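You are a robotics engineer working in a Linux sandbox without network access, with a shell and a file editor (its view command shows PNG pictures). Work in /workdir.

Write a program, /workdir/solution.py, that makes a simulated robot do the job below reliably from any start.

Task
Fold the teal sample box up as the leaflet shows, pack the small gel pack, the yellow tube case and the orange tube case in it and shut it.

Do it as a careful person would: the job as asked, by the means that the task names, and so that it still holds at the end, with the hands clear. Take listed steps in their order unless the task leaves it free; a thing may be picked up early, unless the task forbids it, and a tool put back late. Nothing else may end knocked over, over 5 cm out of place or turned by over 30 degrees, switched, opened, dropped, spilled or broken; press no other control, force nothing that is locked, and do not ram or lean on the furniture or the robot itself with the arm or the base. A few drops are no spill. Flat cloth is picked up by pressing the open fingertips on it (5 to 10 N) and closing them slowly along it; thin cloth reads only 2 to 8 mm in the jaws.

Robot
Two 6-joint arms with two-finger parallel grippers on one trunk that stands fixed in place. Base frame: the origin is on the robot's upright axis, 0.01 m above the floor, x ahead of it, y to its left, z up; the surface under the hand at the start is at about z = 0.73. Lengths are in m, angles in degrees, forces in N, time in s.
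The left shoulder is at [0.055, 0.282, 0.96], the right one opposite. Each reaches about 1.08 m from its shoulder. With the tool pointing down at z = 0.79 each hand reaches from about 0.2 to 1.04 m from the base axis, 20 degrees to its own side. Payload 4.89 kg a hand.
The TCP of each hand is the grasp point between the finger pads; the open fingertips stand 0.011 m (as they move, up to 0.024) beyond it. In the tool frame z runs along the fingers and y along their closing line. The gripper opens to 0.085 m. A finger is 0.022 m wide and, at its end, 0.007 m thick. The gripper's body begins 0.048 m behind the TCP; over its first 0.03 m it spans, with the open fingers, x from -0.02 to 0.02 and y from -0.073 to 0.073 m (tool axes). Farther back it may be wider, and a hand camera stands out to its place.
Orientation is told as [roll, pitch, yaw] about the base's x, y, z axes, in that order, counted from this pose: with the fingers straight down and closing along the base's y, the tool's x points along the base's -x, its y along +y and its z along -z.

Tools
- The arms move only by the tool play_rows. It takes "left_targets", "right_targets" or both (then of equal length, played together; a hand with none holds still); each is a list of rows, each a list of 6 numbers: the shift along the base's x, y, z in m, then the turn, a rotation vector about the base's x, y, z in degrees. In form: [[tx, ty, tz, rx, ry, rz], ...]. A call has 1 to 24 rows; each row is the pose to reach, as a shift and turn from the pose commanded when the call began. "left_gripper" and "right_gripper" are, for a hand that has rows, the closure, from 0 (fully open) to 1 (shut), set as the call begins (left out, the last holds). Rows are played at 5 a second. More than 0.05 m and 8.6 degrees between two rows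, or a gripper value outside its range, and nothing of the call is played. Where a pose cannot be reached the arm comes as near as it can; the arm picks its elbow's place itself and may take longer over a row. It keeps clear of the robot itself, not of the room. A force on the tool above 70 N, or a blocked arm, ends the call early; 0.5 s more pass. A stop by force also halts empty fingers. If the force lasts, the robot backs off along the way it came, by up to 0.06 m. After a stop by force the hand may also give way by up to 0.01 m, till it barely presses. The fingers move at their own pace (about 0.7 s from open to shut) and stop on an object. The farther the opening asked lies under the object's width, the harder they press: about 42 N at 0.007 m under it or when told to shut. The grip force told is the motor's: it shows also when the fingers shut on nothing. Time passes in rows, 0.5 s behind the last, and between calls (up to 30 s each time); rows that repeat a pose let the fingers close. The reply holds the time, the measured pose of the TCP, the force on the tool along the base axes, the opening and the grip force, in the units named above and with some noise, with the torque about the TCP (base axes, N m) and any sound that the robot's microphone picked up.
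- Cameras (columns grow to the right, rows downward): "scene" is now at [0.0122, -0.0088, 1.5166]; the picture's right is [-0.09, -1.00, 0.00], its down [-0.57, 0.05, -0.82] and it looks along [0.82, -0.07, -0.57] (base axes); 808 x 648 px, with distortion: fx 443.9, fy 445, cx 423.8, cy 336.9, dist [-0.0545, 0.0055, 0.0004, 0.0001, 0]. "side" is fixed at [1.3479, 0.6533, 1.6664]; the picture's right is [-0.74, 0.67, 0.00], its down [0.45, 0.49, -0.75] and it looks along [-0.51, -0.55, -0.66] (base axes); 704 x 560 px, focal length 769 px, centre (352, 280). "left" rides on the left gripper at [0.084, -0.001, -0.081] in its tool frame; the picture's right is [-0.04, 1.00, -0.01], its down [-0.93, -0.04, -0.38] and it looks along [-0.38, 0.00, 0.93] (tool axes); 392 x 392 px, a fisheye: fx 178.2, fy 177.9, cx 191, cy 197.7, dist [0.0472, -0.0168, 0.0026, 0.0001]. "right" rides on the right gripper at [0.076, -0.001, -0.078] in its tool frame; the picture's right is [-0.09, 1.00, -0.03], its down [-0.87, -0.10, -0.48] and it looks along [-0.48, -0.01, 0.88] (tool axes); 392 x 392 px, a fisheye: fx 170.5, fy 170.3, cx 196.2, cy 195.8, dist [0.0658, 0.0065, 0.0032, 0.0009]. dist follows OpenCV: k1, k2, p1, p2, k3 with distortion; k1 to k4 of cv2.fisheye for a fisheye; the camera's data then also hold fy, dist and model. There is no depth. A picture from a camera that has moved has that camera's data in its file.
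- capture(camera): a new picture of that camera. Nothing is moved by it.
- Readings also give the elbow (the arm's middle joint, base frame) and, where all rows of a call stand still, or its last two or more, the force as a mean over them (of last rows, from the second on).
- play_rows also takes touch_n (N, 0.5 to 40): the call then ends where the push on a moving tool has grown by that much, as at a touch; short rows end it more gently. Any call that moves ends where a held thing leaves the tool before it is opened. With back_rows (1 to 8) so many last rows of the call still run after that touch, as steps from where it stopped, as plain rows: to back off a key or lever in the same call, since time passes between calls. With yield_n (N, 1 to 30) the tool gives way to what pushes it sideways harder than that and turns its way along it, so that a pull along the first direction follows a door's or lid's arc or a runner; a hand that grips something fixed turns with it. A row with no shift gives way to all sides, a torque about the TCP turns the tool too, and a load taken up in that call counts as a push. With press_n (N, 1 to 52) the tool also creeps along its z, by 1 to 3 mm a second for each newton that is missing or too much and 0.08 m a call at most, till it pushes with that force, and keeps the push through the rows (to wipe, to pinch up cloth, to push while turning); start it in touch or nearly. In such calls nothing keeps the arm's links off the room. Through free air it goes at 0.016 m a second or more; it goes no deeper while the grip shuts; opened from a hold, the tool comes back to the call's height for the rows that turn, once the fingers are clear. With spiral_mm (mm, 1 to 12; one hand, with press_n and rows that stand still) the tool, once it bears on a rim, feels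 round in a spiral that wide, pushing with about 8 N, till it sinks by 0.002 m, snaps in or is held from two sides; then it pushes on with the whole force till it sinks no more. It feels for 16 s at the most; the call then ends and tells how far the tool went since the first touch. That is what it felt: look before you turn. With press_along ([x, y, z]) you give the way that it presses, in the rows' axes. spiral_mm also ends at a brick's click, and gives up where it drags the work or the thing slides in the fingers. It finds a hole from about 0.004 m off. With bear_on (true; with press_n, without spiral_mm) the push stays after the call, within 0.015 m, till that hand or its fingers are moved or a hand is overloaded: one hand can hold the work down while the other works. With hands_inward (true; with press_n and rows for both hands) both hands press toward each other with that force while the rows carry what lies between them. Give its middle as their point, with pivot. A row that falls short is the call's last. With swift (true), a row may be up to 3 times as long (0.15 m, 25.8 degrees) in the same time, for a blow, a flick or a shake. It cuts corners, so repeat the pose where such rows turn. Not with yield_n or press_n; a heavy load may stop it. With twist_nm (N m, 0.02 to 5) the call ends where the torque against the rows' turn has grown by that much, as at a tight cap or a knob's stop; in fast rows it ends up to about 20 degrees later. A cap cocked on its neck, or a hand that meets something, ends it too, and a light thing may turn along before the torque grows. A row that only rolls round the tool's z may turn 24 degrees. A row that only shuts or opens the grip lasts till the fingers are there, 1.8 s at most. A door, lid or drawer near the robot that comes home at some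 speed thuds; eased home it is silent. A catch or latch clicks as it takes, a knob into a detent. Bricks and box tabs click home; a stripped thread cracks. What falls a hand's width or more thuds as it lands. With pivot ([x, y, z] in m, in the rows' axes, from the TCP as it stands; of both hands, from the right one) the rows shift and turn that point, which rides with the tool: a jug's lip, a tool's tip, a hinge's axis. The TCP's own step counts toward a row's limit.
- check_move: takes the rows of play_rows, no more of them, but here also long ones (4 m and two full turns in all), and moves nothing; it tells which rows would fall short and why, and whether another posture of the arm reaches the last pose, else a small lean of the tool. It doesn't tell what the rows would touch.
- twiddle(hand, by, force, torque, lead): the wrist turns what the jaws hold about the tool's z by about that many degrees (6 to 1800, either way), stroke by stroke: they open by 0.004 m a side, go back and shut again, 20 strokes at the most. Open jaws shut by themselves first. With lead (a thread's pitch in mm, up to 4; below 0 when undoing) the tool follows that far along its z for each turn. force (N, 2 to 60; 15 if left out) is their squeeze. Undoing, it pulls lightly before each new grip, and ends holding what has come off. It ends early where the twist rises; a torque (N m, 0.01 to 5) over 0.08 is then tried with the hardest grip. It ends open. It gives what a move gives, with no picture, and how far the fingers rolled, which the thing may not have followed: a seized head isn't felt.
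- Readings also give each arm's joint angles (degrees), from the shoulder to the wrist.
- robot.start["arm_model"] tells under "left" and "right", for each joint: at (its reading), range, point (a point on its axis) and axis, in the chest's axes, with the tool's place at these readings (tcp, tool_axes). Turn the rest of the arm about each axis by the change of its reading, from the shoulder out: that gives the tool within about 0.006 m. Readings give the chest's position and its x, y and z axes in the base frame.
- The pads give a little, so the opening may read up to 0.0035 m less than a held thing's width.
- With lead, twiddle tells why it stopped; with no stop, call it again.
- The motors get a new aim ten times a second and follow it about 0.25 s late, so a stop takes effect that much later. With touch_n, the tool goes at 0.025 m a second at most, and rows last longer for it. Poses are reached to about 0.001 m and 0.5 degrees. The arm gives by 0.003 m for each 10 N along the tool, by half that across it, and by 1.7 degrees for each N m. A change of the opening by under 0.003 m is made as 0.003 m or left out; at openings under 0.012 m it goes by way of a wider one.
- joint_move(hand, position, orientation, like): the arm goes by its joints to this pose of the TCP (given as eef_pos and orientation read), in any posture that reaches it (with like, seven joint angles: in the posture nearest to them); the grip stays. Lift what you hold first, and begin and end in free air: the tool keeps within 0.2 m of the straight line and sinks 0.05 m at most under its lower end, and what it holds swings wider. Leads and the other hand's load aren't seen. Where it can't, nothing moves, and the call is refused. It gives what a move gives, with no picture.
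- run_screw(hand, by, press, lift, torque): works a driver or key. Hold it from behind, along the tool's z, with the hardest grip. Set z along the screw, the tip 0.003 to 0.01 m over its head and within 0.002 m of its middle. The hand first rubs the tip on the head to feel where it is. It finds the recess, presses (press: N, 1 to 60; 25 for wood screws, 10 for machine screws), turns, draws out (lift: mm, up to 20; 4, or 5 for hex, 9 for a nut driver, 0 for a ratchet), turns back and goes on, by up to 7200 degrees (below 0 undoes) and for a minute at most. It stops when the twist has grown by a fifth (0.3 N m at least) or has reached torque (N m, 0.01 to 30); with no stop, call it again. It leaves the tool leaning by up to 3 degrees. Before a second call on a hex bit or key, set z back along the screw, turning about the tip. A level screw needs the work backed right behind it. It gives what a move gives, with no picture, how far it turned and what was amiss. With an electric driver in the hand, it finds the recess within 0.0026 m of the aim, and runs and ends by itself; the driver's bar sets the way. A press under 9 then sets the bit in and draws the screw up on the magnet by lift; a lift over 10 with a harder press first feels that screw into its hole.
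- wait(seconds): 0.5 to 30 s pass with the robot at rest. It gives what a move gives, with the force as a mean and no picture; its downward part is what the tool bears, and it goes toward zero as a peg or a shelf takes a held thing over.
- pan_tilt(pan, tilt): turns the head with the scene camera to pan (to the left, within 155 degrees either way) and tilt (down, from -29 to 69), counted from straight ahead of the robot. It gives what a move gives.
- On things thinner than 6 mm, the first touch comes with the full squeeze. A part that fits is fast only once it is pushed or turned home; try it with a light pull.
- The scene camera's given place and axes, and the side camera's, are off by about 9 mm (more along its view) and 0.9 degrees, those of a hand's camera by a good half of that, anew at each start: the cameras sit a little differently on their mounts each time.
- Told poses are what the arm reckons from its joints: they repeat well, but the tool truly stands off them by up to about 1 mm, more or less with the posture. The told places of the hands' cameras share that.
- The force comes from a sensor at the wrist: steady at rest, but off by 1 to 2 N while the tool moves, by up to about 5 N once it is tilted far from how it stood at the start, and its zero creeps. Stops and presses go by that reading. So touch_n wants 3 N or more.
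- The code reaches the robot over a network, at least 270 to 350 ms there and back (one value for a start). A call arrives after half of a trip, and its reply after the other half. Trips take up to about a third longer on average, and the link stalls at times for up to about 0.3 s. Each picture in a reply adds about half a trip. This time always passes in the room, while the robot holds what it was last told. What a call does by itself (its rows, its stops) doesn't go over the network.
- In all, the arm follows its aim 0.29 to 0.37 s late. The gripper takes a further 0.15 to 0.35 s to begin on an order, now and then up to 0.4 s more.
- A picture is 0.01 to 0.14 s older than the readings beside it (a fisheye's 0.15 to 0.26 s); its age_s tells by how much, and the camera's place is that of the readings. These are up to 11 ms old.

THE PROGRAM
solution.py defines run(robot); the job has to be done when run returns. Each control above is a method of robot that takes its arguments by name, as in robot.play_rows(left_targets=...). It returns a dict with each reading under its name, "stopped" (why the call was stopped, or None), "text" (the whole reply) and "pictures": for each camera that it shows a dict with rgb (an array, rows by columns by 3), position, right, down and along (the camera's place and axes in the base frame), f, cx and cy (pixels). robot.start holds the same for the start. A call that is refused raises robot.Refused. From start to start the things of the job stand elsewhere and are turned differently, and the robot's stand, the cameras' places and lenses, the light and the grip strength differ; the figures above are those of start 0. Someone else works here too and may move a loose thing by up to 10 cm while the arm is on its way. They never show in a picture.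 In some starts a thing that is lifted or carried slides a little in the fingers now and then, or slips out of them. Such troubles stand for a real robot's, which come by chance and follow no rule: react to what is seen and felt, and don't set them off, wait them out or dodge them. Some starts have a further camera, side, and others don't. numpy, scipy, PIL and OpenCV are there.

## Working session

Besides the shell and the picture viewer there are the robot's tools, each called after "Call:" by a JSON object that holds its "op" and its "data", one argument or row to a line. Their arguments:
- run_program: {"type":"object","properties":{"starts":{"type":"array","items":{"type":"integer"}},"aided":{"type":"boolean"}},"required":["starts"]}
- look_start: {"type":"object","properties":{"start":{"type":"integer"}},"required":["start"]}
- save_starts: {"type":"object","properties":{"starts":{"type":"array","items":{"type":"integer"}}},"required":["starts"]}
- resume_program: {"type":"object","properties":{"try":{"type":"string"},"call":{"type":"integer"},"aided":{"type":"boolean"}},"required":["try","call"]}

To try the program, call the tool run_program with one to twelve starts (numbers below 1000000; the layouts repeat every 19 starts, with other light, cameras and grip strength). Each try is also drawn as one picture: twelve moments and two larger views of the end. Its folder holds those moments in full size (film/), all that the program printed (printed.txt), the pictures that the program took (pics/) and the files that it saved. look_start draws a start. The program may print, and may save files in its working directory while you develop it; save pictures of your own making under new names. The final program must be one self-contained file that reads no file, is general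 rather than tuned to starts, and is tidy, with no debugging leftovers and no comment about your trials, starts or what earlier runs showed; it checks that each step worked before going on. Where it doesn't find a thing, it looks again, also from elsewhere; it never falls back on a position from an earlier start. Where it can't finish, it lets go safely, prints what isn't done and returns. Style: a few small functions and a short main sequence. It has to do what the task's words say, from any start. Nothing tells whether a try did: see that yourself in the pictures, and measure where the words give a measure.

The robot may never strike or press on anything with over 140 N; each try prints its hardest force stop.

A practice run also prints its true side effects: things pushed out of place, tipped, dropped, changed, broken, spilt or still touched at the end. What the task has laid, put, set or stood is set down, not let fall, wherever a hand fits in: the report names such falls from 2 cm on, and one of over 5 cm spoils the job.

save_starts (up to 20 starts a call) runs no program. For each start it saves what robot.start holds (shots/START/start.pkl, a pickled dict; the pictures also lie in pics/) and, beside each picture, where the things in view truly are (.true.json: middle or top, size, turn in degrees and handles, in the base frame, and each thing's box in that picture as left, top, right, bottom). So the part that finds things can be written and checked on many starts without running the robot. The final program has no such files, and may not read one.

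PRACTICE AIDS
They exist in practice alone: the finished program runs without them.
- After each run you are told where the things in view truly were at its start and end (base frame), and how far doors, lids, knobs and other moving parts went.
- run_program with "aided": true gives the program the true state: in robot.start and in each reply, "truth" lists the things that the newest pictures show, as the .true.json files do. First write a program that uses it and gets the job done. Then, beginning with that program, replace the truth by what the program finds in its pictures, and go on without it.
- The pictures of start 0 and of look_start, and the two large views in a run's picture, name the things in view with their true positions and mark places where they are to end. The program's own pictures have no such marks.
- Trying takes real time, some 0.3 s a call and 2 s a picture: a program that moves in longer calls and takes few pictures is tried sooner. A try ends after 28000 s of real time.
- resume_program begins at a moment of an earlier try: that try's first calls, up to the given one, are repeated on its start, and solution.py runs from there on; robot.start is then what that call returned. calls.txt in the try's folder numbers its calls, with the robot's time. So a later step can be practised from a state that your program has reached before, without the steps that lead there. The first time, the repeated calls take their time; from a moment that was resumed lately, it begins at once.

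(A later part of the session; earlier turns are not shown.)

Call:
{"op": "run_program", "data": {
  "starts": [75,76,77,78,79,80,81,82,83,84,85,86],
  "aided": true
}}

```text
start 75: the program ran to its end; ended at 609 s after 304 calls; force stops 0; side effects: none; picture: runs/059_start75/film.png
truly, at the start (base frame, m): teal sample box middle [0.693, 0.144, 0.739], turned -84.0 degrees; small gel pack middle [0.621, 0.329, 0.748]; teal sample box inside top [0.694, 0.144, 0.741], turned -84.0 degrees; yellow tube case middle [0.623, -0.169, 0.748], turned -8.0 degrees; orange tube case middle [0.76, -0.146, 0.748], turned 113.0 degrees; teal sample box left front ear middle [0.594, 0.247, 0.739], turned to -0.0 degrees (shut 90.0, open 0.0); teal sample box left side middle [0.68, 0.257, 0.739], turned to 0.0 degrees (shut 90.0, open 0.0); teal sample box wall top middle [0.583, 0.131, 0.739], turned to -0.0 degrees (shut 90.0, open 0.0); teal sample box front wall middle [0.609, 0.134, 0.739], turned to -0.0 degrees (shut 90.0, open 0.0); teal sample box inner wall middle [0.558, 0.128, 0.739], turned to 0.0 degrees (shut 90.0, open 0.0); teal sample box left back ear middle [0.763, 0.266, 0.739], turned to 0.0 degrees (shut 90.0, open 0.0); teal sample box back wall middle [0.776, 0.153, 0.739], turned to -0.0 degrees (shut 90.0, open 0.0); teal sample box left lid wing middle [0.846, 0.265, 0.739], turned to 0.0 degrees (shut 90.0, open 0.0); teal sample box right front ear middle [0.619, 0.021, 0.739], turned to -0.0 degrees (shut 90.0, open 0.0); teal sample box right side middle [0.705, 0.03, 0.739], turned to 0.0 degrees (shut 90.0, open 0.0); teal sample box lid middle [0.855, 0.162, 0.739], turned to -0.0 degrees (shut 90.0, open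 0.0)
truly, at the end (base frame, m): teal sample box middle [0.631, 0.13, 0.739], turned -83.0 degrees; small gel pack middle [0.629, 0.185, 0.751]; teal sample box inside top [0.633, 0.13, 0.741], turned -83.0 degrees; yellow tube case middle [0.642, 0.074, 0.751], turned -82.0 degrees; orange tube case middle [0.635, 0.126, 0.751], turned 97.0 degrees; teal sample box left side middle [0.62, 0.22, 0.762], turned to 90.4 degrees (shut 90.0, open 0.0); teal sample box left lid wing middle [0.625, 0.215, 0.767], turned to 96.2 degrees (shut 90.0, open 0.0); teal sample box left front ear middle [0.566, 0.185, 0.762], turned to 89.6 degrees (shut 90.0, open 0.0); teal sample box wall top middle [0.573, 0.122, 0.784], turned to 87.8 degrees (shut 90.0, open 0.0); teal sample box left back ear middle [0.681, 0.202, 0.761], turned to 89.4 degrees (shut 90.0, open 0.0); teal sample box front wall middle [0.57, 0.122, 0.762], turned to 89.3 degrees (shut 90.0, open 0.0); teal sample box lid flap middle [0.581, 0.124, 0.764], turned to 86.0 degrees (shut 90.0, open 0.0); teal sample box inner wall middle [0.577, 0.123, 0.762], turned to 91.2 degrees (shut 90.0, open 0.0); teal sample box lid middle [0.638, 0.131, 0.783], turned to 93.5 degrees (shut 90.0, open 0.0); teal sample box back wall middle [0.693, 0.137, 0.762], turned to 87.3 degrees (shut 90.0, open 0.0); teal sample box right front ear middle [0.581, 0.06, 0.762], turned to 89.6 degrees (shut 90.0, open 0.0)
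truly, parts that move: teal sample box left front ear turns from 90 (shut) to 0 (open) degrees: -0 at the start, -37.9 to 126.6 on the way, 89.6 at the end; teal sample box left side turns from 90 (shut) to 0 (open) degrees: 0 at the start, 0 to 148.9 on the way, 90.4 at the end; teal sample box wall top turns from 90 (shut) to 0 (open) degrees: -0 at the start, -0 to 98.6 on the way, 87.8 at the end; teal sample box front wall turns from 90 (shut) to 0 (open) degrees: -0 at the start, -0 to 90.6 on the way, 89.3 at the end; teal sample box inner wall turns from 90 (shut) to 0 (open) degrees: 0 at the start, -1.5 to 109.2 on the way, 91.2 at the end; teal sample box left back ear turns from 90 (shut) to 0 (open) degrees: 0 at the start, -37.9 to 167.2 on the way, 89.4 at the end; teal sample box back wall turns from 90 (shut) to 0 (open) degrees: -0 at the start, -0.2 to 90.6 on the way, 87.3 at the end; teal sample box left lid wing turns from 90 (shut) to 0 (open) degrees: 0 at the start, 0 to 172 on the way, 96.2 at the end

start 76: the program ran to its end; ended at 662 s after 312 calls; force stops 0; side effects: none; picture: runs/059_start76/film.png
truly, at the start (base frame, m): teal sample box middle [0.756, 0.012, 0.732], turned -100.0 degrees; small gel pack middle [0.74, 0.238, 0.739]; teal sample box inside top [0.757, 0.012, 0.733], turned -100.0 degrees; yellow tube case middle [0.891, -0.203, 0.741], turned -7.0 degrees; orange tube case middle [0.666, -0.204, 0.741], turned -158.0 degrees; teal sample box left front ear middle [0.691, 0.14, 0.732], turned to -0.0 degrees (shut 90.0, open 0.0); teal sample box inner wall middle [0.622, 0.037, 0.732], turned to 0.0 degrees (shut 90.0, open 0.0); teal sample box right front ear middle [0.65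, -0.084, 0.732], turned to -0.0 degrees (shut 90.0, open 0.0); teal sample box wall top middle [0.647, 0.032, 0.732], turned to -0.0 degrees (shut 90.0, open 0.0); teal sample box front wall middle [0.673, 0.028, 0.732], turned to -0.0 degrees (shut 90.0, open 0.0); teal sample box right side middle [0.735, -0.1, 0.732], turned to 0.0 degrees (shut 90.0, open 0.0); teal sample box left side middle [0.776, 0.125, 0.732], turned to 0.0 degrees (shut 90.0, open 0.0); teal sample box right back ear middle [0.817, -0.115, 0.732], turned to 0.0 degrees (shut 90.0, open 0.0); teal sample box left back ear middle [0.858, 0.109, 0.732], turned to 0.0 degrees (shut 90.0, open 0.0); teal sample box back wall middle [0.838, -0.003, 0.732], turned to -0.0 degrees (shut 90.0, open 0.0)
truly, at the end (base frame, m): teal sample box middle [0.691, 0.027, 0.732], turned -101.0 degrees; small gel pack middle [0.707, 0.08, 0.742]; teal sample box inside top [0.692, 0.027, 0.733], turned -101.0 degrees; yellow tube case middle [0.684, -0.03, 0.744], turned -102.0 degrees; orange tube case middle [0.693, 0.024, 0.744], turned 78.0 degrees; teal sample box left front ear middle [0.645, 0.1, 0.754], turned to 89.6 degrees (shut 90.0, open 0.0); teal sample box left side middle [0.708, 0.117, 0.754], turned to 90.3 degrees (shut 90.0, open 0.0); teal sample box left lid wing middle [0.711, 0.11, 0.76], turned to 96.5 degrees (shut 90.0, open 0.0); teal sample box wall top middle [0.633, 0.038, 0.777], turned to 84.5 degrees (shut 90.0, open 0.0)
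truly, parts that move: teal sample box left front ear turns from 90 (shut) to 0 (open) degrees: -0 at the start, -30 to 127.2 on the way, 89.6 at the end; teal sample box inner wall turns from 90 (shut) to 0 (open) degrees: 0 at the start, -1.1 to 108.9 on the way, 94.6 at the end; teal sample box right front ear turns from 90 (shut) to 0 (open) degrees: -0 at the start, -28.3 to 127.4 on the way, 89.6 at the end; teal sample box wall top turns from 90 (shut) to 0 (open) degrees: -0 at the start, -0 to 98.5 on the way, 84.5 at the end; teal sample box front wall turns from 90 (shut) to 0 (open) degrees: -0 at the start, -0 to 90.6 on the way, 89.4 at the end; teal sample box right side turns from 90 (shut) to 0 (open) degrees: 0 at the start, 0 to 146.7 on the way, 89.9 at the end; teal sample box left side turns from 90 (shut) to 0 (open) degrees: 0 at the start, 0 to 147.1 on the way, 90.3 at the end; teal sample box right back ear turns from 90 (shut) to 0 (open) degrees: 0 at the start, -28.2 to 165.9 on the way, 89.4 at the end

start 77: the program ran to its end; ended at 632 s after 305 calls; force stops 0; side effects: none; picture: runs/059_start77/film.png
truly, at the start (base frame, m): teal sample box middle [0.701, 0.084, 0.733], turned -120.0 degrees; small gel pack middle [0.698, 0.306, 0.74]; teal sample box inside top [0.703, 0.083, 0.734], turned -120.0 degrees; yellow tube case middle [0.68, -0.154, 0.741], turned 62.0 degrees; orange tube case middle [0.83, -0.162, 0.741], turned 169.0 degrees; teal sample box inner wall middle [0.584, 0.152, 0.733], turned to 0.0 degrees (shut 90.0, open 0.0); teal sample box wall top middle [0.606, 0.139, 0.733], turned to -0.0 degrees (shut 90.0, open 0.0); teal sample box left front ear middle [0.684, 0.226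, 0.733], turned to -0.0 degrees (shut 90.0, open 0.0); teal sample box front wall middle [0.629, 0.126, 0.733], turned to -0.0 degrees (shut 90.0, open 0.0); teal sample box right back ear middle [0.716, -0.057, 0.733], turned to 0.0 degrees (shut 90.0, open 0.0); teal sample box right front ear middle [0.569, 0.029, 0.733], turned to -0.0 degrees (shut 90.0, open 0.0); teal sample box left side middle [0.759, 0.182, 0.733], turned to 0.0 degrees (shut 90.0, open 0.0); teal sample box right lid wing middle [0.792, -0.09, 0.733], turned to 0.0 degrees (shut 90.0, open 0.0); teal sample box right side middle [0.644, -0.015, 0.733], turned to 0.0 degrees (shut 90.0, open 0.0); teal sample box left back ear middle [0.831, 0.14, 0.733], turned to 0.0 degrees (shut 90.0, open 0.0); teal sample box back wall middle [0.774, 0.041, 0.733], turned to -0.0 degrees (shut 90.0, open 0.0)
truly, at the end (base frame, m): teal sample box middle [0.641, 0.116, 0.733], turned -121.0 degrees; small gel pack middle [0.675, 0.158, 0.743]; teal sample box inside top [0.643, 0.115, 0.734], turned -121.0 degrees; yellow tube case middle [0.617, 0.063, 0.744], turned 58.0 degrees; orange tube case middle [0.644, 0.109, 0.744], turned 58.0 degrees; teal sample box left front ear middle [0.624, 0.2, 0.755], turned to 89.6 degrees (shut 90.0, open 0.0); teal sample box wall top middle [0.591, 0.146, 0.778], turned to 86.3 degrees (shut 90.0, open 0.0); teal sample box front wall middle [0.588, 0.148, 0.755], turned to 89.3 degrees (shut 90.0, open 0.0); teal sample box inner wall middle [0.594, 0.144, 0.756], turned to 92.8 degrees (shut 90.0, open 0.0); teal sample box lid flap middle [0.598, 0.142, 0.759], turned to 86.7 degrees (shut 90.0, open 0.0); teal sample box left side middle [0.689,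 0.194, 0.755], turned to 90.4 degrees (shut 90.0, open 0.0); teal sample box left lid wing middle [0.689, 0.186, 0.761], turned to 97.3 degrees (shut 90.0, open 0.0); teal sample box right front ear middle [0.558, 0.093, 0.755], turned to 89.6 degrees (shut 90.0, open 0.0); teal sample box lid middle [0.647, 0.112, 0.777], turned to 92.9 degrees (shut 90.0, open 0.0); teal sample box left back ear middle [0.725, 0.142, 0.755], turned to 89.4 degrees (shut 90.0, open 0.0); teal sample box right lid wing middle [0.601, 0.041, 0.761], turned to 97.1 degrees (shut 90.0, open 0.0)
truly, parts that move: teal sample box inner wall turns from 90 (shut) to 0 (open) degrees: 0 at the start, -1.5 to 109 on the way, 92.8 at the end; teal sample box wall top turns from 90 (shut) to 0 (open) degrees: -0 at the start, -0 to 98.6 on the way, 86.3 at the end; teal sample box left front ear turns from 90 (shut) to 0 (open) degrees: -0 at the start, -29.8 to 126.6 on the way, 89.6 at the end; teal sample box front wall turns from 90 (shut) to 0 (open) degrees: -0 at the start, -0 to 90.6 on the way, 89.3 at the end; teal sample box right back ear turns from 90 (shut) to 0 (open) degrees: 0 at the start, -50.7 to 165.7 on the way, 89.4 at the end; teal sample box right front ear turns from 90 (shut) to 0 (open) degrees: -0 at the start, -50.7 to 126.4 on the way, 89.6 at the end; teal sample box left side turns from 90 (shut) to 0 (open) degrees: 0 at the start, 0 to 147.1 on the way, 90.4 at the end; teal sample box right lid wing turns from 90 (shut) to 0 (open) degrees: 0 at the start, 0 to 172 on the way, 97.1 at the end

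start 78: the program ran to its end; ended at 669 s after 335 calls; force stops 0; side effects: none; picture: runs/059_start78/film.png
truly, at the start (base frame, m): teal sample box middle [0.709, 0.044, 0.739], turned -53.0 degrees; small gel pack middle [0.687, 0.228, 0.746]; teal sample box inside top [0.71, 0.045, 0.74], turned -53.0 degrees; yellow tube case middle [0.673, -0.23, 0.747], turned 22.0 degrees; orange tube case middle [0.878, -0.172, 0.747], turned -68.0 degrees; teal sample box left front ear middle [0.571, 0.082, 0.739], turned to -0.0 degrees (shut 90.0, open 0.0); teal sample box left side middle [0.64, 0.135, 0.739], turned to 0.0 degrees (shut 90.0, open 0.0); teal sample box left back ear middle [0.707, 0.185, 0.739], turned to 0.0 degrees (shut 90.0, open 0.0); teal sample box right front ear middle [0.709, -0.099, 0.739], turned to -0.0 degrees (shut 90.0, open 0.0); teal sample box front wall middle [0.642, -0.007, 0.739], turned to -0.0 degrees (shut 90.0, open 0.0); teal sample box wall top middle [0.621, -0.023, 0.739], turned to -0.0 degrees (shut 90.0, open 0.0); teal sample box inner wall middle [0.601, -0.038, 0.739], turned to 0.0 degrees (shut 90.0, open 0.0); teal sample box left lid wing middle [0.779, 0.227, 0.739], turned to 0.0 degrees (shut 90.0, open 0.0); teal sample box back wall middle [0.776, 0.095, 0.739], turned to -0.0 degrees (shut 90.0, open 0.0); teal sample box right side middle [0.778, -0.047, 0.739], turned to 0.0 degrees (shut 90.0, open 0.0)
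truly, at the end (base frame, m): teal sample box middle [0.657, 0.001, 0.739], turned -52.0 degrees; small gel pack middle [0.628, 0.05, 0.749]; teal sample box inside top [0.658, 0.002, 0.74], turned -52.0 degrees; yellow tube case middle [0.697, -0.042, 0.75], turned -53.0 degrees; orange tube case middle [0.662, 0.001, 0.75], turned -53.0 degrees; teal sample box left side middle [0.601, 0.074, 0.761], turned to 89.8 degrees (shut 90.0, open 0.0); teal sample box left lid wing middle [0.609, 0.071, 0.768], turned to 97.0 degrees (shut 90.0, open 0.0); teal sample box right front ear middle [0.649, -0.084, 0.761], turned to 89.6 degrees (shut 90.0, open 0.0); teal sample box left back ear middle [0.663, 0.089, 0.761], turned to 89.4 degrees (shut 90.0, open 0.0); teal sample box wall top middle [0.61, -0.035, 0.784], turned to 86.5 degrees (shut 90.0, open 0.0); teal sample box front wall middle [0.608, -0.037, 0.761], turned to 89.3 degrees (shut 90.0, open 0.0)
truly, parts that move: teal sample box left front ear turns from 90 (shut) to 0 (open) degrees: -0 at the start, -50.9 to 127.9 on the way, 89.6 at the end; teal sample box left side turns from 90 (shut) to 0 (open) degrees: 0 at the start, 0 to 152.3 on the way, 89.8 at the end; teal sample box left back ear turns from 90 (shut) to 0 (open) degrees: 0 at the start, -50.8 to 166.4 on the way, 89.4 at the end; teal sample box right front ear turns from 90 (shut) to 0 (open) degrees: -0 at the start, -28.1 to 126.1 on the way, 89.6 at the end; teal sample box front wall turns from 90 (shut) to 0 (open) degrees: -0 at the start, -0 to 90.6 on the way, 89.3 at the end; teal sample box wall top turns from 90 (shut) to 0 (open) degrees: -0 at the start, -0 to 98.6 on the way, 86.5 at the end; teal sample box inner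 wall turns from 90 (shut) to 0 (open) degrees: 0 at the start, -0.9 to 108.7 on the way, 92.6 at the end; teal sample box left lid wing turns from 90 (shut) to 0 (open) degrees: 0 at the start, 0 to 172 on the way, 97 at the end

start 79: the program ran to its end; ended at 660 s after 323 calls; force stops 0; side effects: none; picture: runs/059_start79/film.png
truly, at the start (base frame, m): teal sample box middle [0.61, 0.046, 0.735], turned -85.0 degrees; small gel pack middle [0.611, 0.216, 0.743]; teal sample box inside top [0.612, 0.046, 0.737], turned -85.0 degrees; yellow tube case middle [0.584, -0.238, 0.743], turned 179.0 degrees; orange tube case middle [0.695, -0.205, 0.743], turned -179.0 degrees; teal sample box left side middle [0.6, 0.159, 0.735], turned to 0.0 degrees (shut 90.0, open 0.0); teal sample box left back ear middle [0.684, 0.166, 0.735], turned to 0.0 degrees (shut 90.0, open 0.0); teal sample box left front ear middle [0.514, 0.152, 0.735], turned to -0.0 degrees (shut 90.0, open 0.0); teal sample box left lid wing middle [0.766, 0.163, 0.735], turned to 0.0 degrees (shut 90.0, open 0.0); teal sample box front wall middle [0.526, 0.039, 0.735], turned to -0.0 degrees (shut 90.0, open 0.0); teal sample box back wall middle [0.694, 0.053, 0.735], turned to -0.0 degrees (shut 90.0, open 0.0); teal sample box wall top middle [0.5, 0.036, 0.735], turned to -0.0 degrees (shut 90.0, open 0.0); teal sample box inner wall middle [0.475, 0.034, 0.735], turned to 0.0 degrees (shut 90.0, open 0.0); teal sample box lid middle [0.773, 0.059, 0.735], turned to -0.0 degrees (shut 90.0, open 0.0); teal sample box right front ear middle [0.533, -0.075, 0.735], turned to -0.0 degrees (shut 90.0, open 0.0); teal sample box right side middle [0.619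, -0.068, 0.735], turned to 0.0 degrees (shut 90.0, open 0.0)
truly, at the end (base frame, m): teal sample box middle [0.544, 0.039, 0.735], turned -85.0 degrees; small gel pack middle [0.545, 0.095, 0.746]; teal sample box inside top [0.546, 0.039, 0.737], turned -85.0 degrees; yellow tube case middle [0.554, -0.017, 0.746], turned 95.0 degrees; orange tube case middle [0.55, 0.036, 0.746], turned 95.0 degrees; teal sample box left side middle [0.537, 0.13, 0.758], turned to 89.8 degrees (shut 90.0, open 0.0); teal sample box left lid wing middle [0.542, 0.124, 0.763], turned to 97.2 degrees (shut 90.0, open 0.0); teal sample box left front ear middle [0.481, 0.097, 0.758], turned to 89.6 degrees (shut 90.0, open 0.0); teal sample box left back ear middle [0.597, 0.109, 0.758], turned to 89.4 degrees (shut 90.0, open 0.0); teal lab t-shirt middle [0.827, 0.46, 0.78], its own corners (two of the hem, then the upper outer ends) [[0.869, 0.558, 0.736], [0.851, 0.527, 0.735], [0.788, 0.557, 0.764], [0.802, 0.556, 0.738]], the middle of its top edge [0.805, 0.402, 0.813], 12% lying open; teal sample box wall top middle [0.486, 0.034, 0.781], turned to 84.4 degrees (shut 90.0, open 0.0); teal sample box lid middle [0.551, 0.039, 0.78], turned to 93.5 degrees (shut 90.0, open 0.0); teal sample box right side middle [0.552, -0.052, 0.758], turned to 90.5 degrees (shut 90.0, open 0.0); teal sample box right lid wing middle [0.556, -0.046, 0.763], turned to 97.2 degrees (shut 90.0, open 0.0); teal sample box lid flap middle [0.494, 0.035, 0.761], turned to 86.1 degrees (shut 90.0, open 0.0); teal sample box inner wall middle [0.49, 0.034, 0.759], turned to 94.6 degrees (shut 90.0, open 0.0)
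truly, parts that move: teal sample box left side turns from 90 (shut) to 0 (open) degrees: 0 at the start, 0 to 149.9 on the way, 89.8 at the end; teal sample box left back ear turns from 90 (shut) to 0 (open) degrees: 0 at the start, -42 to 167.6 on the way, 89.4 at the end; teal sample box left front ear turns from 90 (shut) to 0 (open) degrees: -0 at the start, -42 to 127.9 on the way, 89.6 at the end; teal sample box left lid wing turns from 90 (shut) to 0 (open) degrees: 0 at the start, 0 to 172 on the way, 97.2 at the end; teal sample box front wall turns from 90 (shut) to 0 (open) degrees: -0 at the start, -0 to 90.6 on the way, 89.4 at the end; teal sample box back wall turns from 90 (shut) to 0 (open) degrees: -0 at the start, -0.4 to 90.6 on the way, 87.3 at the end; teal sample box wall top turns from 90 (shut) to 0 (open) degrees: -0 at the start, -0 to 98.5 on the way, 84.4 at the end; teal sample box inner wall turns from 90 (shut) to 0 (open) degrees: 0 at the start, -1.5 to 108.9 on the way, 94.6 at the end

start 80: the program ran to its end; ended at 654 s after 321 calls; force stops 0; side effects: none; picture: runs/059_start80/film.png
truly, at the start (base frame, m): teal sample box middle [0.722, 0.016, 0.742], turned -83.0 degrees; small gel pack middle [0.655, 0.203, 0.75]; teal sample box inside top [0.723, 0.016, 0.743], turned -83.0 degrees; yellow tube case middle [0.716, -0.217, 0.749], turned -64.0 degrees; orange tube case middle [0.617, -0.256, 0.749], turned 116.0 degrees; teal sample box right front ear middle [0.649, -0.108, 0.742], turned to -0.0 degrees (shut 90.0, open 0.0); teal sample box right side middle [0.736, -0.097, 0.742], turned to 0.0 degrees (shut 90.0, open 0.0); teal sample box left front ear middle [0.622, 0.119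, 0.742], turned to -0.0 degrees (shut 90.0, open 0.0); teal sample box left side middle [0.708, 0.129, 0.742], turned to 0.0 degrees (shut 90.0, open 0.0); teal sample box right back ear middle [0.819, -0.087, 0.742], turned to 0.0 degrees (shut 90.0, open 0.0); teal sample box left back ear middle [0.791, 0.139, 0.742], turned to 0.0 degrees (shut 90.0, open 0.0); teal sample box wall top middle [0.612, 0.003, 0.742], turned to -0.0 degrees (shut 90.0, open 0.0); teal sample box front wall middle [0.638, 0.006, 0.742], turned to -0.0 degrees (shut 90.0, open 0.0); teal sample box inner wall middle [0.587, -0.001, 0.742], turned to 0.0 degrees (shut 90.0, open 0.0); teal sample box right lid wing middle [0.899, -0.066, 0.742], turned to 0.0 degrees (shut 90.0, open 0.0); teal lab t-shirt middle [0.862, 0.435, 0.786], its own corners (two of the hem, then the upper outer ends) [[0.9, 0.534, 0.742], [0.884, 0.502, 0.742], [0.819, 0.53, 0.771], [0.833, 0.529, 0.744]], the middle of its top edge [0.842, 0.376, 0.819], 12% lying open
truly, at the end (base frame, m): teal sample box middle [0.656, 0.004, 0.742], turned -82.0 degrees; small gel pack middle [0.654, 0.057, 0.753]; teal sample box inside top [0.658, 0.004, 0.743], turned -82.0 degrees; yellow tube case middle [0.669, -0.053, 0.752], turned -83.0 degrees; orange tube case middle [0.663, -0.001, 0.752], turned 97.0 degrees; teal sample box left side middle [0.644, 0.094, 0.764], turned to 89.9 degrees (shut 90.0, open 0.0); teal sample box left lid wing middle [0.65, 0.088, 0.77], turned to 96.9 degrees (shut 90.0, open 0.0); teal sample box right front ear middle [0.607, -0.066, 0.764], turned to 89.6 degrees (shut 90.0, open 0.0); teal sample box left front ear middle [0.59, 0.058, 0.764], turned to 89.6 degrees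 (shut 90.0, open 0.0); teal sample box right side middle [0.669, -0.087, 0.764], turned to 90.1 degrees (shut 90.0, open 0.0); teal sample box right lid wing middle [0.672, -0.08, 0.77], turned to 97.0 degrees (shut 90.0, open 0.0); teal lab t-shirt middle [0.862, 0.435, 0.786], its own corners (two of the hem, then the upper outer ends) [[0.9, 0.534, 0.742], [0.884, 0.502, 0.742], [0.819, 0.53, 0.771], [0.833, 0.529, 0.744]], the middle of its top edge [0.842, 0.376, 0.819], 12% lying open
truly, parts that move: teal sample box right front ear turns from 90 (shut) to 0 (open) degrees: -0 at the start, -31.7 to 127.2 on the way, 89.6 at the end; teal sample box right side turns from 90 (shut) to 0 (open) degrees: 0 at the start, 0 to 147.5 on the way, 90.1 at the end; teal sample box left front ear turns from 90 (shut) to 0 (open) degrees: -0 at the start, -39.7 to 127.4 on the way, 89.6 at the end; teal sample box left side turns from 90 (shut) to 0 (open) degrees: 0 at the start, 0 to 149.4 on the way, 89.9 at the end; teal sample box right back ear turns from 90 (shut) to 0 (open) degrees: 0 at the start, -31.7 to 167.1 on the way, 89.4 at the end; teal sample box left back ear turns from 90 (shut) to 0 (open) degrees: 0 at the start, -39.7 to 165.4 on the way, 89.4 at the end; teal sample box wall top turns from 90 (shut) to 0 (open) degrees: -0 at the start, -0 to 98.6 on the way, 87 at the end; teal sample box front wall turns from 90 (shut) to 0 (open) degrees: -0 at the start, -0 to 90.6 on the way, 89.3 at the end

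start 81: the program ran to its end; ended at 623 s after 304 calls; force stops 0; side effects: none; picture: runs/059_start81/film.png
truly, at the start (base frame, m): teal sample box middle [0.642, 0.024, 0.74], turned -93.0 degrees; small gel pack middle [0.628, 0.225, 0.747]; teal sample box inside top [0.644, 0.024, 0.741], turned -93.0 degrees; yellow tube case middle [0.591, -0.243, 0.749], turned -70.0 degrees; orange tube case middle [0.701, -0.211, 0.749], turned 46.0 degrees; teal sample box left front ear middle [0.562, 0.143, 0.74], turned to -0.0 degrees (shut 90.0, open 0.0); teal sample box right front ear middle [0.55, -0.085, 0.74], turned to -0.0 degrees (shut 90.0, open 0.0); teal sample box left side middle [0.648, 0.138, 0.74], turned to 0.0 degrees (shut 90.0, open 0.0); teal sample box right side middle [0.637, -0.09, 0.74], turned to 0.0 degrees (shut 90.0, open 0.0); teal sample box inner wall middle [0.507, 0.031, 0.74], turned to 0.0 degrees (shut 90.0, open 0.0); teal sample box wall top middle [0.532, 0.03, 0.74], turned to -0.0 degrees (shut 90.0, open 0.0); teal sample box front wall middle [0.558, 0.029, 0.74], turned to -0.0 degrees (shut 90.0, open 0.0); teal sample box left back ear middle [0.732, 0.134, 0.74], turned to 0.0 degrees (shut 90.0, open 0.0); teal sample box right back ear middle [0.72, -0.094, 0.74], turned to 0.0 degrees (shut 90.0, open 0.0)
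truly, at the end (base frame, m): teal sample box middle [0.576, 0.029, 0.74], turned -94.0 degrees; small gel pack middle [0.584, 0.082, 0.75]; teal sample box inside top [0.578, 0.029, 0.741], turned -94.0 degrees; yellow tube case middle [0.577, -0.028, 0.752], turned -94.0 degrees; orange tube case middle [0.58, 0.025, 0.752], turned 87.0 degrees; teal sample box left side middle [0.582, 0.12, 0.763], turned to 90.3 degrees (shut 90.0, open 0.0); teal sample box left lid wing middle [0.586, 0.114, 0.768], turned to 97.0 degrees (shut 90.0, open 0.0); teal sample box left front ear middle [0.522, 0.095, 0.762], turned to 89.6 degrees (shut 90.0, open 0.0); teal sample box left back ear middle [0.639, 0.091, 0.762], turned to 89.4 degrees (shut 90.0, open 0.0); teal sample box right side middle [0.571, -0.062, 0.763], turned to 90.1 degrees (shut 90.0, open 0.0); teal sample box right lid wing middle [0.576, -0.056, 0.768], turned to 97.1 degrees (shut 90.0, open 0.0); teal sample box wall top middle [0.518, 0.033, 0.785], turned to 83.5 degrees (shut 90.0, open 0.0); teal sample box lid flap middle [0.526, 0.032, 0.767], turned to 86.7 degrees (shut 90.0, open 0.0); teal sample box front wall middle [0.515, 0.033, 0.763], turned to 89.4 degrees (shut 90.0, open 0.0); teal sample box inner wall middle [0.522, 0.033, 0.764], turned to 95.5 degrees (shut 90.0, open 0.0); teal sample box right front ear middle [0.514, -0.03, 0.762], turned to 89.6 degrees (shut 90.0, open 0.0)
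truly, parts that move: teal sample box left front ear turns from 90 (shut) to 0 (open) degrees: -0 at the start, -38.7 to 128.3 on the way, 89.6 at the end; teal sample box right front ear turns from 90 (shut) to 0 (open) degrees: -0 at the start, -49.9 to 127.1 on the way, 89.6 at the end; teal sample box left side turns from 90 (shut) to 0 (open) degrees: 0 at the start, 0 to 149.1 on the way, 90.3 at the end; teal sample box right side turns from 90 (shut) to 0 (open) degrees: 0 at the start, 0 to 152 on the way, 90.1 at the end; teal sample box inner wall turns from 90 (shut) to 0 (open) degrees: 0 at the start, -1 to 109.1 on the way, 95.5 at the end; teal sample box wall top turns from 90 (shut) to 0 (open) degrees: -0 at the start, -0 to 98.6 on the way, 83.5 at the end; teal sample box front wall turns from 90 (shut) to 0 (open) degrees: -0 at the start, -0 to 90.6 on the way, 89.4 at the end; teal sample box left back ear turns from 90 (shut) to 0 (open) degrees: 0 at the start, -38.7 to 166.6 on the way, 89.4 at the end

start 82: the program ran to its end; ended at 635 s after 322 calls; force stops 0; side effects: none; picture: runs/059_start82/film.png
truly, at the start (base frame, m): teal sample box middle [0.667, -0.001, 0.738], turned -108.0 degrees; small gel pack middle [0.591, 0.182, 0.745]; teal sample box inside top [0.669, -0.001, 0.739], turned -108.0 degrees; yellow tube case middle [0.734, -0.244, 0.746], turned 29.0 degrees; orange tube case middle [0.604, -0.233, 0.746], turned -72.0 degrees; teal sample box left front ear middle [0.619, 0.134, 0.738], turned to -0.0 degrees (shut 90.0, open 0.0); teal lab t-shirt middle [0.788, 0.459, 0.782], its own corners (two of the hem, then the upper outer ends) [[0.818, 0.561, 0.738], [0.804, 0.528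, 0.738], [0.737, 0.551, 0.767], [0.751, 0.551, 0.74]], the middle of its top edge [0.773, 0.398, 0.815], 12% lying open; teal sample box left side middle [0.702, 0.108, 0.738], turned to 0.0 degrees (shut 90.0, open 0.0); teal sample box left back ear middle [0.781, 0.082, 0.738], turned to 0.0 degrees (shut 90.0, open 0.0); teal sample box front wall middle [0.587, 0.025, 0.738], turned to -0.0 degrees (shut 90.0, open 0.0); teal sample box wall top middle [0.562, 0.032, 0.738], turned to -0.0 degrees (shut 90.0, open 0.0); teal sample box inner wall middle [0.538, 0.04, 0.738], turned to 0.0 degrees (shut 90.0, open 0.0); teal sample box right side middle [0.633, -0.11, 0.738], turned to 0.0 degrees (shut 90.0, open 0.0); teal sample box left lid wing middle [0.857, 0.047, 0.738], turned to 0.0 degrees (shut 90.0, open 0.0); teal sample box right front ear middle [0.55, -0.083, 0.738], turned to -0.0 degrees (shut 90.0, open 0.0); teal sample box right back ear middle [0.712, -0.135, 0.738], turned to 0.0 degrees (shut 90.0, open 0.0)
truly, at the end (base frame, m): teal sample box middle [0.603, 0.023, 0.738], turned -109.0 degrees; small gel pack middle [0.625, 0.074, 0.748]; teal sample box inside top [0.604, 0.022, 0.739], turned -109.0 degrees; yellow tube case middle [0.59, -0.032, 0.749], turned 71.0 degrees; orange tube case middle [0.607, 0.019, 0.749], turned -109.0 degrees; teal lab t-shirt middle [0.788, 0.459, 0.782], its own corners (two of the hem, then the upper outer ends) [[0.818, 0.561, 0.738], [0.804, 0.528, 0.738], [0.737, 0.551, 0.767], [0.751, 0.551, 0.74]], the middle of its top edge [0.773, 0.398, 0.815], 12% lying open; teal sample box left front ear middle [0.568, 0.101, 0.76], turned to 89.6 degrees (shut 90.0, open 0.0); teal sample box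 left side middle [0.632, 0.109, 0.761], turned to 90.3 degrees (shut 90.0, open 0.0); teal sample box left lid wing middle [0.634, 0.102, 0.767], turned to 96.8 degrees (shut 90.0, open 0.0); teal sample box right side middle [0.573, -0.064, 0.761], turned to 89.9 degrees (shut 90.0, open 0.0); teal sample box right lid wing middle [0.579, -0.059, 0.767], turned to 96.9 degrees (shut 90.0, open 0.0); teal sample box wall top middle [0.547, 0.042, 0.783], turned to 85.3 degrees (shut 90.0, open 0.0); teal sample box front wall middle [0.544, 0.043, 0.761], turned to 89.4 degrees (shut 90.0, open 0.0); teal sample box inner wall middle [0.551, 0.04, 0.761], turned to 93.8 degrees (shut 90.0, open 0.0); teal sample box lid flap middle [0.555, 0.039, 0.765], turned to 86.8 degrees (shut 90.0, open 0.0); teal sample box right back ear middle [0.637, -0.059, 0.76], turned to 89.4 degrees (shut 90.0, open 0.0)
truly, parts that move: teal sample box left front ear turns from 90 (shut) to 0 (open) degrees: -0 at the start, -34 to 126.5 on the way, 89.6 at the end; teal sample box left side turns from 90 (shut) to 0 (open) degrees: 0 at the start, 0 to 148 on the way, 90.3 at the end; teal sample box left back ear turns from 90 (shut) to 0 (open) degrees: 0 at the start, -34 to 166.6 on the way, 89.4 at the end; teal sample box front wall turns from 90 (shut) to 0 (open) degrees: -0 at the start, -0 to 90.6 on the way, 89.4 at the end; teal sample box wall top turns from 90 (shut) to 0 (open) degrees: -0 at the start, -0 to 98.2 on the way, 85.3 at the end; teal sample box inner wall turns from 90 (shut) to 0 (open) degrees: 0 at the start, -1 to 109 on the way, 93.8 at the end; teal sample box right side turns from 90 (shut) to 0 (open) degrees: 0 at the start, 0 to 150.2 on the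 way, 89.9 at the end; teal sample box left lid wing turns from 90 (shut) to 0 (open) degrees: 0 at the start, 0 to 172 on the way, 96.8 at the end

start 83: the program ran to its end; ended at 617 s after 306 calls; force stops 0; side effects: none; picture: runs/059_start83/film.png
truly, at the start (base frame, m): teal sample box middle [0.758, -0.122, 0.736], turned -102.0 degrees; small gel pack middle [0.684, 0.132, 0.743]; teal sample box inside top [0.76, -0.123, 0.737], turned -102.0 degrees; yellow tube case middle [0.776, -0.345, 0.744], turned 175.0 degrees; orange tube case middle [0.558, -0.349, 0.744], turned -172.0 degrees; teal sample box left front ear middle [0.697, 0.007, 0.736], turned to -0.0 degrees (shut 90.0, open 0.0); teal sample box inner wall middle [0.626, -0.094, 0.736], turned to 0.0 degrees (shut 90.0, open 0.0); teal sample box wall top middle [0.651, -0.1, 0.736], turned to -0.0 degrees (shut 90.0, open 0.0); teal sample box front wall middle [0.676, -0.105, 0.736], turned to -0.0 degrees (shut 90.0, open 0.0); teal sample box right front ear middle [0.65, -0.216, 0.736], turned to -0.0 degrees (shut 90.0, open 0.0); teal sample box left side middle [0.782, -0.011, 0.736], turned to 0.0 degrees (shut 90.0, open 0.0); teal sample box right side middle [0.735, -0.234, 0.736], turned to 0.0 degrees (shut 90.0, open 0.0); teal sample box left back ear middle [0.864, -0.028, 0.736], turned to 0.0 degrees (shut 90.0, open 0.0); teal sample box right back ear middle [0.817, -0.251, 0.736], turned to 0.0 degrees (shut 90.0, open 0.0)
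truly, at the end (base frame, m): teal sample box middle [0.694, -0.107, 0.736], turned -104.0 degrees; small gel pack middle [0.713, -0.053, 0.747]; teal sample box inside top [0.695, -0.107, 0.737], turned -104.0 degrees; yellow tube case middle [0.686, -0.163, 0.747], turned 76.0 degrees; orange tube case middle [0.699, -0.113, 0.747], turned 76.0 degrees; teal sample box right side middle [0.671, -0.196, 0.759], turned to 90.1 degrees (shut 90.0, open 0.0); teal sample box right lid wing middle [0.677, -0.191, 0.765], turned to 96.2 degrees (shut 90.0, open 0.0); teal sample box right front ear middle [0.622, -0.154, 0.758], turned to 89.6 degrees (shut 90.0, open 0.0); teal sample box wall top middle [0.637, -0.093, 0.781], turned to 81.9 degrees (shut 90.0, open 0.0); teal sample box right back ear middle [0.734, -0.185, 0.758], turned to 89.4 degrees (shut 90.0, open 0.0); teal sample box lid flap middle [0.645, -0.095, 0.763], turned to 86.9 degrees (shut 90.0, open 0.0); teal sample box front wall middle [0.633, -0.092, 0.759], turned to 89.4 degrees (shut 90.0, open 0.0); teal sample box inner wall middle [0.64, -0.094, 0.76], turned to 97.1 degrees (shut 90.0, open 0.0); teal sample box lid middle [0.7, -0.109, 0.781], turned to 92.6 degrees (shut 90.0, open 0.0)
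truly, parts that move: teal sample box left front ear turns from 90 (shut) to 0 (open) degrees: -0 at the start, -28 to 127.7 on the way, 89.6 at the end; teal sample box inner wall turns from 90 (shut) to 0 (open) degrees: 0 at the start, -1.4 to 108.9 on the way, 97.1 at the end; teal sample box wall top turns from 90 (shut) to 0 (open) degrees: -0 at the start, -0 to 98.5 on the way, 81.9 at the end; teal sample box front wall turns from 90 (shut) to 0 (open) degrees: -0 at the start, -0 to 90.8 on the way, 89.4 at the end; teal sample box right front ear turns from 90 (shut) to 0 (open) degrees: -0 at the start, -37.8 to 126.8 on the way, 89.6 at the end; teal sample box left side turns from 90 (shut) to 0 (open) degrees: 0 at the start, 0 to 146.6 on the way, 90.2 at the end; teal sample box right side turns from 90 (shut) to 0 (open) degrees: 0 at the start, 0 to 148.9 on the way, 90.1 at the end; teal sample box left back ear turns from 90 (shut) to 0 (open) degrees: 0 at the start, -28 to 168.8 on the way, 89.4 at the end

start 84: the program ran to its end; ended at 627 s after 304 calls; force stops 0; side effects: none; picture: runs/059_start84/film.png
truly, at the start (base frame, m): teal sample box middle [0.621, 0.009, 0.747], turned -74.0 degrees; small gel pack middle [0.606, 0.213, 0.756]; teal sample box inside top [0.623, 0.01, 0.749], turned -74.0 degrees; yellow tube case middle [0.596, -0.227, 0.757], turned 145.0 degrees; orange tube case middle [0.748, -0.214, 0.757], turned -24.0 degrees; teal sample box left side middle [0.589, 0.119, 0.747], turned to 0.0 degrees (shut 90.0, open 0.0); teal sample box left back ear middle [0.67, 0.142, 0.747], turned to 0.0 degrees (shut 90.0, open 0.0); teal sample box left front ear middle [0.506, 0.095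, 0.747], turned to -0.0 degrees (shut 90.0, open 0.0); teal sample box right front ear middle [0.569, -0.124, 0.747], turned to -0.0 degrees (shut 90.0, open 0.0); teal sample box right side middle [0.653, -0.1, 0.747], turned to 0.0 degrees (shut 90.0, open 0.0); teal sample box left lid wing middle [0.752, 0.155, 0.747], turned to 0.0 degrees (shut 90.0, open 0.0); teal sample box right back ear middle [0.733, -0.077, 0.747], turned to 0.0 degrees (shut 90.0, open 0.0); teal sample box back wall middle [0.702, 0.033, 0.747], turned to -0.0 degrees (shut 90.0, open 0.0); teal sample box front wall middle [0.54, -0.014, 0.747], turned to -0.0 degrees (shut 90.0, open 0.0); teal sample box wall top middle [0.515, -0.021, 0.747], turned to -0.0 degrees (shut 90.0, open 0.0); teal lab t-shirt middle [0.814, 0.458, 0.792], its own corners (two of the hem, then the upper outer ends) [[0.851, 0.557, 0.748], [0.835, 0.526, 0.747], [0.769, 0.553, 0.777], [0.783, 0.552, 0.75]], the middle of its top edge [0.795, 0.399, 0.825], 12% lying open
truly, at the end (base frame, m): teal sample box middle [0.557, -0.012, 0.747], turned -73.0 degrees; small gel pack middle [0.545, 0.042, 0.759]; teal sample box inside top [0.559, -0.012, 0.749], turned -73.0 degrees; yellow tube case middle [0.579, -0.066, 0.76], turned 107.0 degrees; orange tube case middle [0.562, -0.014, 0.76], turned -73.0 degrees; teal sample box right front ear middle [0.52, -0.089, 0.77], turned to 89.6 degrees (shut 90.0, open 0.0); teal sample box right side middle [0.584, -0.1, 0.77], turned to 90.3 degrees (shut 90.0, open 0.0); teal sample box right lid wing middle [0.586, -0.092, 0.776], turned to 97.0 degrees (shut 90.0, open 0.0); teal sample box left side middle [0.531, 0.076, 0.77], turned to 89.8 degrees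 (shut 90.0, open 0.0); teal lab t-shirt middle [0.814, 0.458, 0.792], its own corners (two of the hem, then the upper outer ends) [[0.851, 0.557, 0.748], [0.835, 0.526, 0.747], [0.769, 0.553, 0.777], [0.783, 0.552, 0.75]], the middle of its top edge [0.795, 0.399, 0.825], 12% lying open; teal sample box left lid wing middle [0.537, 0.07, 0.776], turned to 97.2 degrees (shut 90.0, open 0.0); teal sample box left back ear middle [0.594, 0.068, 0.77], turned to 89.4 degrees (shut 90.0, open 0.0); teal sample box wall top middle [0.501, -0.029, 0.793], turned to 85.5 degrees (shut 90.0, open 0.0); teal sample box left front ear middle [0.483, 0.031, 0.77], turned to 89.6 degrees (shut 90.0, open 0.0); teal sample box front wall middle [0.498, -0.03, 0.77], turned to 89.4 degrees (shut 90.0, open 0.0); teal sample box lid flap middle [0.509, -0.027, 0.775], turned to 87.0 degrees (shut 90.0, open 0.0)
truly, parts that move: teal sample box left side turns from 90 (shut) to 0 (open) degrees: 0 at the start, 0 to 150.1 on the way, 89.8 at the end; teal sample box left back ear turns from 90 (shut) to 0 (open) degrees: 0 at the start, -42.9 to 166.2 on the way, 89.4 at the end; teal sample box left front ear turns from 90 (shut) to 0 (open) degrees: -0 at the start, -42.9 to 128.5 on the way, 89.6 at the end; teal sample box right front ear turns from 90 (shut) to 0 (open) degrees: -0 at the start, -31.8 to 126.9 on the way, 89.6 at the end; teal sample box right side turns from 90 (shut) to 0 (open) degrees: 0 at the start, 0 to 147.5 on the way, 90.3 at the end; teal sample box left lid wing turns from 90 (shut) to 0 (open) degrees: 0 at the start, 0 to 172 on the way, 97.2 at the end; teal sample box right back ear turns from 90 (shut) to 0 (open) degrees: 0 at the start, -31.7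 to 166.2 on the way, 89.4 at the end; teal sample box back wall turns from 90 (shut) to 0 (open) degrees: -0 at the start, -0.2 to 90.6 on the way, 87.2 at the end

start 85: the program ran to its end; ended at 629 s after 305 calls; force stops 0; side effects: none; picture: runs/059_start85/film.png
truly, at the start (base frame, m): teal sample box middle [0.724, -0.017, 0.751], turned -98.0 degrees; small gel pack middle [0.699, 0.194, 0.759]; teal sample box inside top [0.726, -0.017, 0.753], turned -98.0 degrees; yellow tube case middle [0.786, -0.283, 0.759], turned 149.0 degrees; orange tube case middle [0.671, -0.264, 0.759], turned -149.0 degrees; teal sample box left front ear middle [0.655, 0.108, 0.751], turned to -0.0 degrees (shut 90.0, open 0.0); teal sample box inner wall middle [0.59, 0.002, 0.751], turned to 0.0 degrees (shut 90.0, open 0.0); teal sample box wall top middle [0.615, -0.001, 0.751], turned to -0.0 degrees (shut 90.0, open 0.0); teal sample box front wall middle [0.641, -0.005, 0.751], turned to -0.0 degrees (shut 90.0, open 0.0); teal sample box left side middle [0.741, 0.096, 0.751], turned to 0.0 degrees (shut 90.0, open 0.0); teal sample box right front ear middle [0.622, -0.117, 0.751], turned to -0.0 degrees (shut 90.0, open 0.0); teal sample box left back ear middle [0.823, 0.084, 0.751], turned to 0.0 degrees (shut 90.0, open 0.0); teal sample box right side middle [0.708, -0.13, 0.751], turned to 0.0 degrees (shut 90.0, open 0.0); teal sample box right back ear middle [0.79, -0.142, 0.751], turned to 0.0 degrees (shut 90.0, open 0.0); teal sample box back wall middle [0.807, -0.029, 0.751], turned to -0.0 degrees (shut 90.0, open 0.0); teal sample box right lid wing middle [0.873, -0.144, 0.751], turned to 0.0 degrees (shut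 90.0, open 0.0)
truly, at the end (base frame, m): teal sample box middle [0.661, -0.008, 0.751], turned -100.0 degrees; small gel pack middle [0.676, 0.044, 0.762]; teal sample box inside top [0.663, -0.008, 0.753], turned -100.0 degrees; yellow tube case middle [0.657, -0.065, 0.762], turned 80.0 degrees; orange tube case middle [0.665, -0.012, 0.762], turned 80.0 degrees; teal sample box right side middle [0.646, -0.098, 0.774], turned to 90.0 degrees (shut 90.0, open 0.0); teal sample box right lid wing middle [0.651, -0.093, 0.779], turned to 95.9 degrees (shut 90.0, open 0.0); teal sample box right front ear middle [0.593, -0.06, 0.774], turned to 89.6 degrees (shut 90.0, open 0.0); teal sample box left front ear middle [0.615, 0.064, 0.774], turned to 89.6 degrees (shut 90.0, open 0.0); teal sample box left side middle [0.677, 0.082, 0.774], turned to 90.2 degrees (shut 90.0, open 0.0); teal sample box left lid wing middle [0.681, 0.075, 0.779], turned to 96.2 degrees (shut 90.0, open 0.0); teal sample box right back ear middle [0.708, -0.083, 0.774], turned to 89.4 degrees (shut 90.0, open 0.0)
truly, parts that move: teal sample box left front ear turns from 90 (shut) to 0 (open) degrees: -0 at the start, -35.1 to 127.3 on the way, 89.6 at the end; teal sample box inner wall turns from 90 (shut) to 0 (open) degrees: 0 at the start, -0.8 to 109.1 on the way, 96.2 at the end; teal sample box wall top turns from 90 (shut) to 0 (open) degrees: -0 at the start, -0 to 98.5 on the way, 82.8 at the end; teal sample box front wall turns from 90 (shut) to 0 (open) degrees: -0 at the start, -0 to 90.6 on the way, 89.4 at the end; teal sample box left side turns from 90 (shut) to 0 (open) degrees: 0 at the start, 0 to 148.2 on the way, 90.2 at the end; teal sample box right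 front ear turns from 90 (shut) to 0 (open) degrees: -0 at the start, -45.2 to 127.4 on the way, 89.6 at the end; teal sample box left back ear turns from 90 (shut) to 0 (open) degrees: 0 at the start, -35 to 166.2 on the way, 89.4 at the end; teal sample box right side turns from 90 (shut) to 0 (open) degrees: 0 at the start, 0 to 150.7 on the way, 90 at the end

start 86: the program ran to its end; ended at 661 s after 343 calls; force stops 0; side effects: none; picture: runs/059_start86/film.png
truly, at the start (base frame, m): teal sample box middle [0.701, 0.041, 0.746], turned -85.0 degrees; small gel pack middle [0.664, 0.206, 0.754]; teal sample box inside top [0.703, 0.042, 0.747], turned -85.0 degrees; yellow tube case middle [0.536, -0.187, 0.755], turned 157.0 degrees; orange tube case middle [0.767, -0.227, 0.755], turned -80.0 degrees; teal sample box left front ear middle [0.605, 0.148, 0.746], turned to -0.0 degrees (shut 90.0, open 0.0); teal sample box left side middle [0.691, 0.155, 0.746], turned to 0.0 degrees (shut 90.0, open 0.0); teal sample box right front ear middle [0.624, -0.08, 0.746], turned to -0.0 degrees (shut 90.0, open 0.0); teal sample box right side middle [0.711, -0.072, 0.746], turned to 0.0 degrees (shut 90.0, open 0.0); teal sample box inner wall middle [0.566, 0.03, 0.746], turned to 0.0 degrees (shut 90.0, open 0.0); teal sample box wall top middle [0.591, 0.032, 0.746], turned to -0.0 degrees (shut 90.0, open 0.0); teal sample box right back ear middle [0.794, -0.065, 0.746], turned to 0.0 degrees (shut 90.0, open 0.0); teal sample box front wall middle [0.617, 0.034, 0.746], turned to -0.0 degrees (shut 90.0, open 0.0); teal sample box left back ear middle [0.775, 0.162, 0.746], turned to 0.0 degrees (shut 90.0, open 0.0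); teal sample box right lid wing middle [0.875, -0.048, 0.746], turned to 0.0 degrees (shut 90.0, open 0.0); teal sample box back wall middle [0.785, 0.048, 0.746], turned to -0.0 degrees (shut 90.0, open 0.0)
truly, at the end (base frame, m): teal sample box middle [0.636, 0.034, 0.746], turned -85.0 degrees; small gel pack middle [0.634, 0.09, 0.757]; teal sample box inside top [0.637, 0.035, 0.747], turned -85.0 degrees; yellow tube case middle [0.646, -0.021, 0.758], turned 94.0 degrees; orange tube case middle [0.64, 0.034, 0.758], turned -85.0 degrees; teal sample box left side middle [0.627, 0.126, 0.769], turned to 89.7 degrees (shut 90.0, open 0.0); teal sample box left lid wing middle [0.632, 0.12, 0.774], turned to 96.8 degrees (shut 90.0, open 0.0); teal sample box left front ear middle [0.572, 0.092, 0.769], turned to 89.6 degrees (shut 90.0, open 0.0); teal sample box left back ear middle [0.688, 0.106, 0.768], turned to 89.4 degrees (shut 90.0, open 0.0); teal sample box wall top middle [0.577, 0.029, 0.791], turned to 86.0 degrees (shut 90.0, open 0.0); teal sample box right side middle [0.644, -0.057, 0.769], turned to 89.8 degrees (shut 90.0, open 0.0); teal sample box right front ear middle [0.583, -0.033, 0.769], turned to 89.6 degrees (shut 90.0, open 0.0); teal sample box lid flap middle [0.586, 0.03, 0.773], turned to 86.7 degrees (shut 90.0, open 0.0); teal sample box front wall middle [0.574, 0.029, 0.769], turned to 89.3 degrees (shut 90.0, open 0.0); teal sample box inner wall middle [0.581, 0.03, 0.769], turned to 93.1 degrees (shut 90.0, open 0.0); teal sample box right lid wing middle [0.648, -0.05, 0.774], turned to 96.8 degrees (shut 90.0, open 0.0)
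truly, parts that move: teal sample box left front ear turns from 90 (shut) to 0 (open) degrees: -0 at the start, -36.8 to 128.9 on the way, 89.6 at the end; teal sample box left side turns from 90 (shut) to 0 (open) degrees: 0 at the start, 0 to 148.6 on the way, 89.7 at the end; teal sample box right front ear turns from 90 (shut) to 0 (open) degrees: -0 at the start, -36.5 to 128.5 on the way, 89.6 at the end; teal sample box right side turns from 90 (shut) to 0 (open) degrees: 0 at the start, 0 to 148.6 on the way, 89.8 at the end; teal sample box inner wall turns from 90 (shut) to 0 (open) degrees: 0 at the start, -1.2 to 108.5 on the way, 93.1 at the end; teal sample box wall top turns from 90 (shut) to 0 (open) degrees: -0 at the start, -0 to 98.6 on the way, 86 at the end; teal sample box right back ear turns from 90 (shut) to 0 (open) degrees: 0 at the start, -36.5 to 166.8 on the way, 89.4 at the end; teal sample box front wall turns from 90 (shut) to 0 (open) degrees: -0 at the start, -0 to 90.6 on the way, 89.3 at the end
```

```bash
cd /workdir; rm -rf tmp/src059; cp -r src tmp/src059; python3 dev/margins.py '059_*'; cat runs/059_*/printed.txt; for d in runs/058_start70 runs/058_start73; do echo $d; grep -n -E "grasp|carry_in|set_down|spot|pack_one" $d/log.txt | tail -42 | grep -v 'grasp/grip' | cut -c1-170 | grep -B3 -A8 -E "held thing|thud"; done
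```

```text
059_start75 {}
059_start76 {'lift_edge': 8}
059_start77 {}
059_start78 {'lift_edge': 9}
059_start79 {}
059_start80 {}
059_start81 {}
059_start82 {}
059_start83 {}
059_start84 {}
059_start85 {}
059_start86 {'pack_one/grip': 4}
lift_edge [0.3 0.4 0.4 0.5 0.5 0.5] median 14.6 max 21.3
crease [3.8 4.  4.3 4.4 4.5 4.7] median 7.9 max 11.9
fold_ear [5.2 6.2 6.5 6.9 7.1 7.4] median 8.9 max 14.7
fold_back_wall [5.7 6.1 6.5 6.7 6.7 6.7] median 6.8 max 7.8
press_lid [0.  0.1 0.1 0.4 0.4 0.4] median 0.4 max 0.9
up -142 max [0.01 0.05 0.08 0.09 0.44 0.66 0.8 ]
up -118 max [0.   0.05 0.06 0.12 0.13 0.27 0.39]
runs/058_start70
runs/058_start73
```

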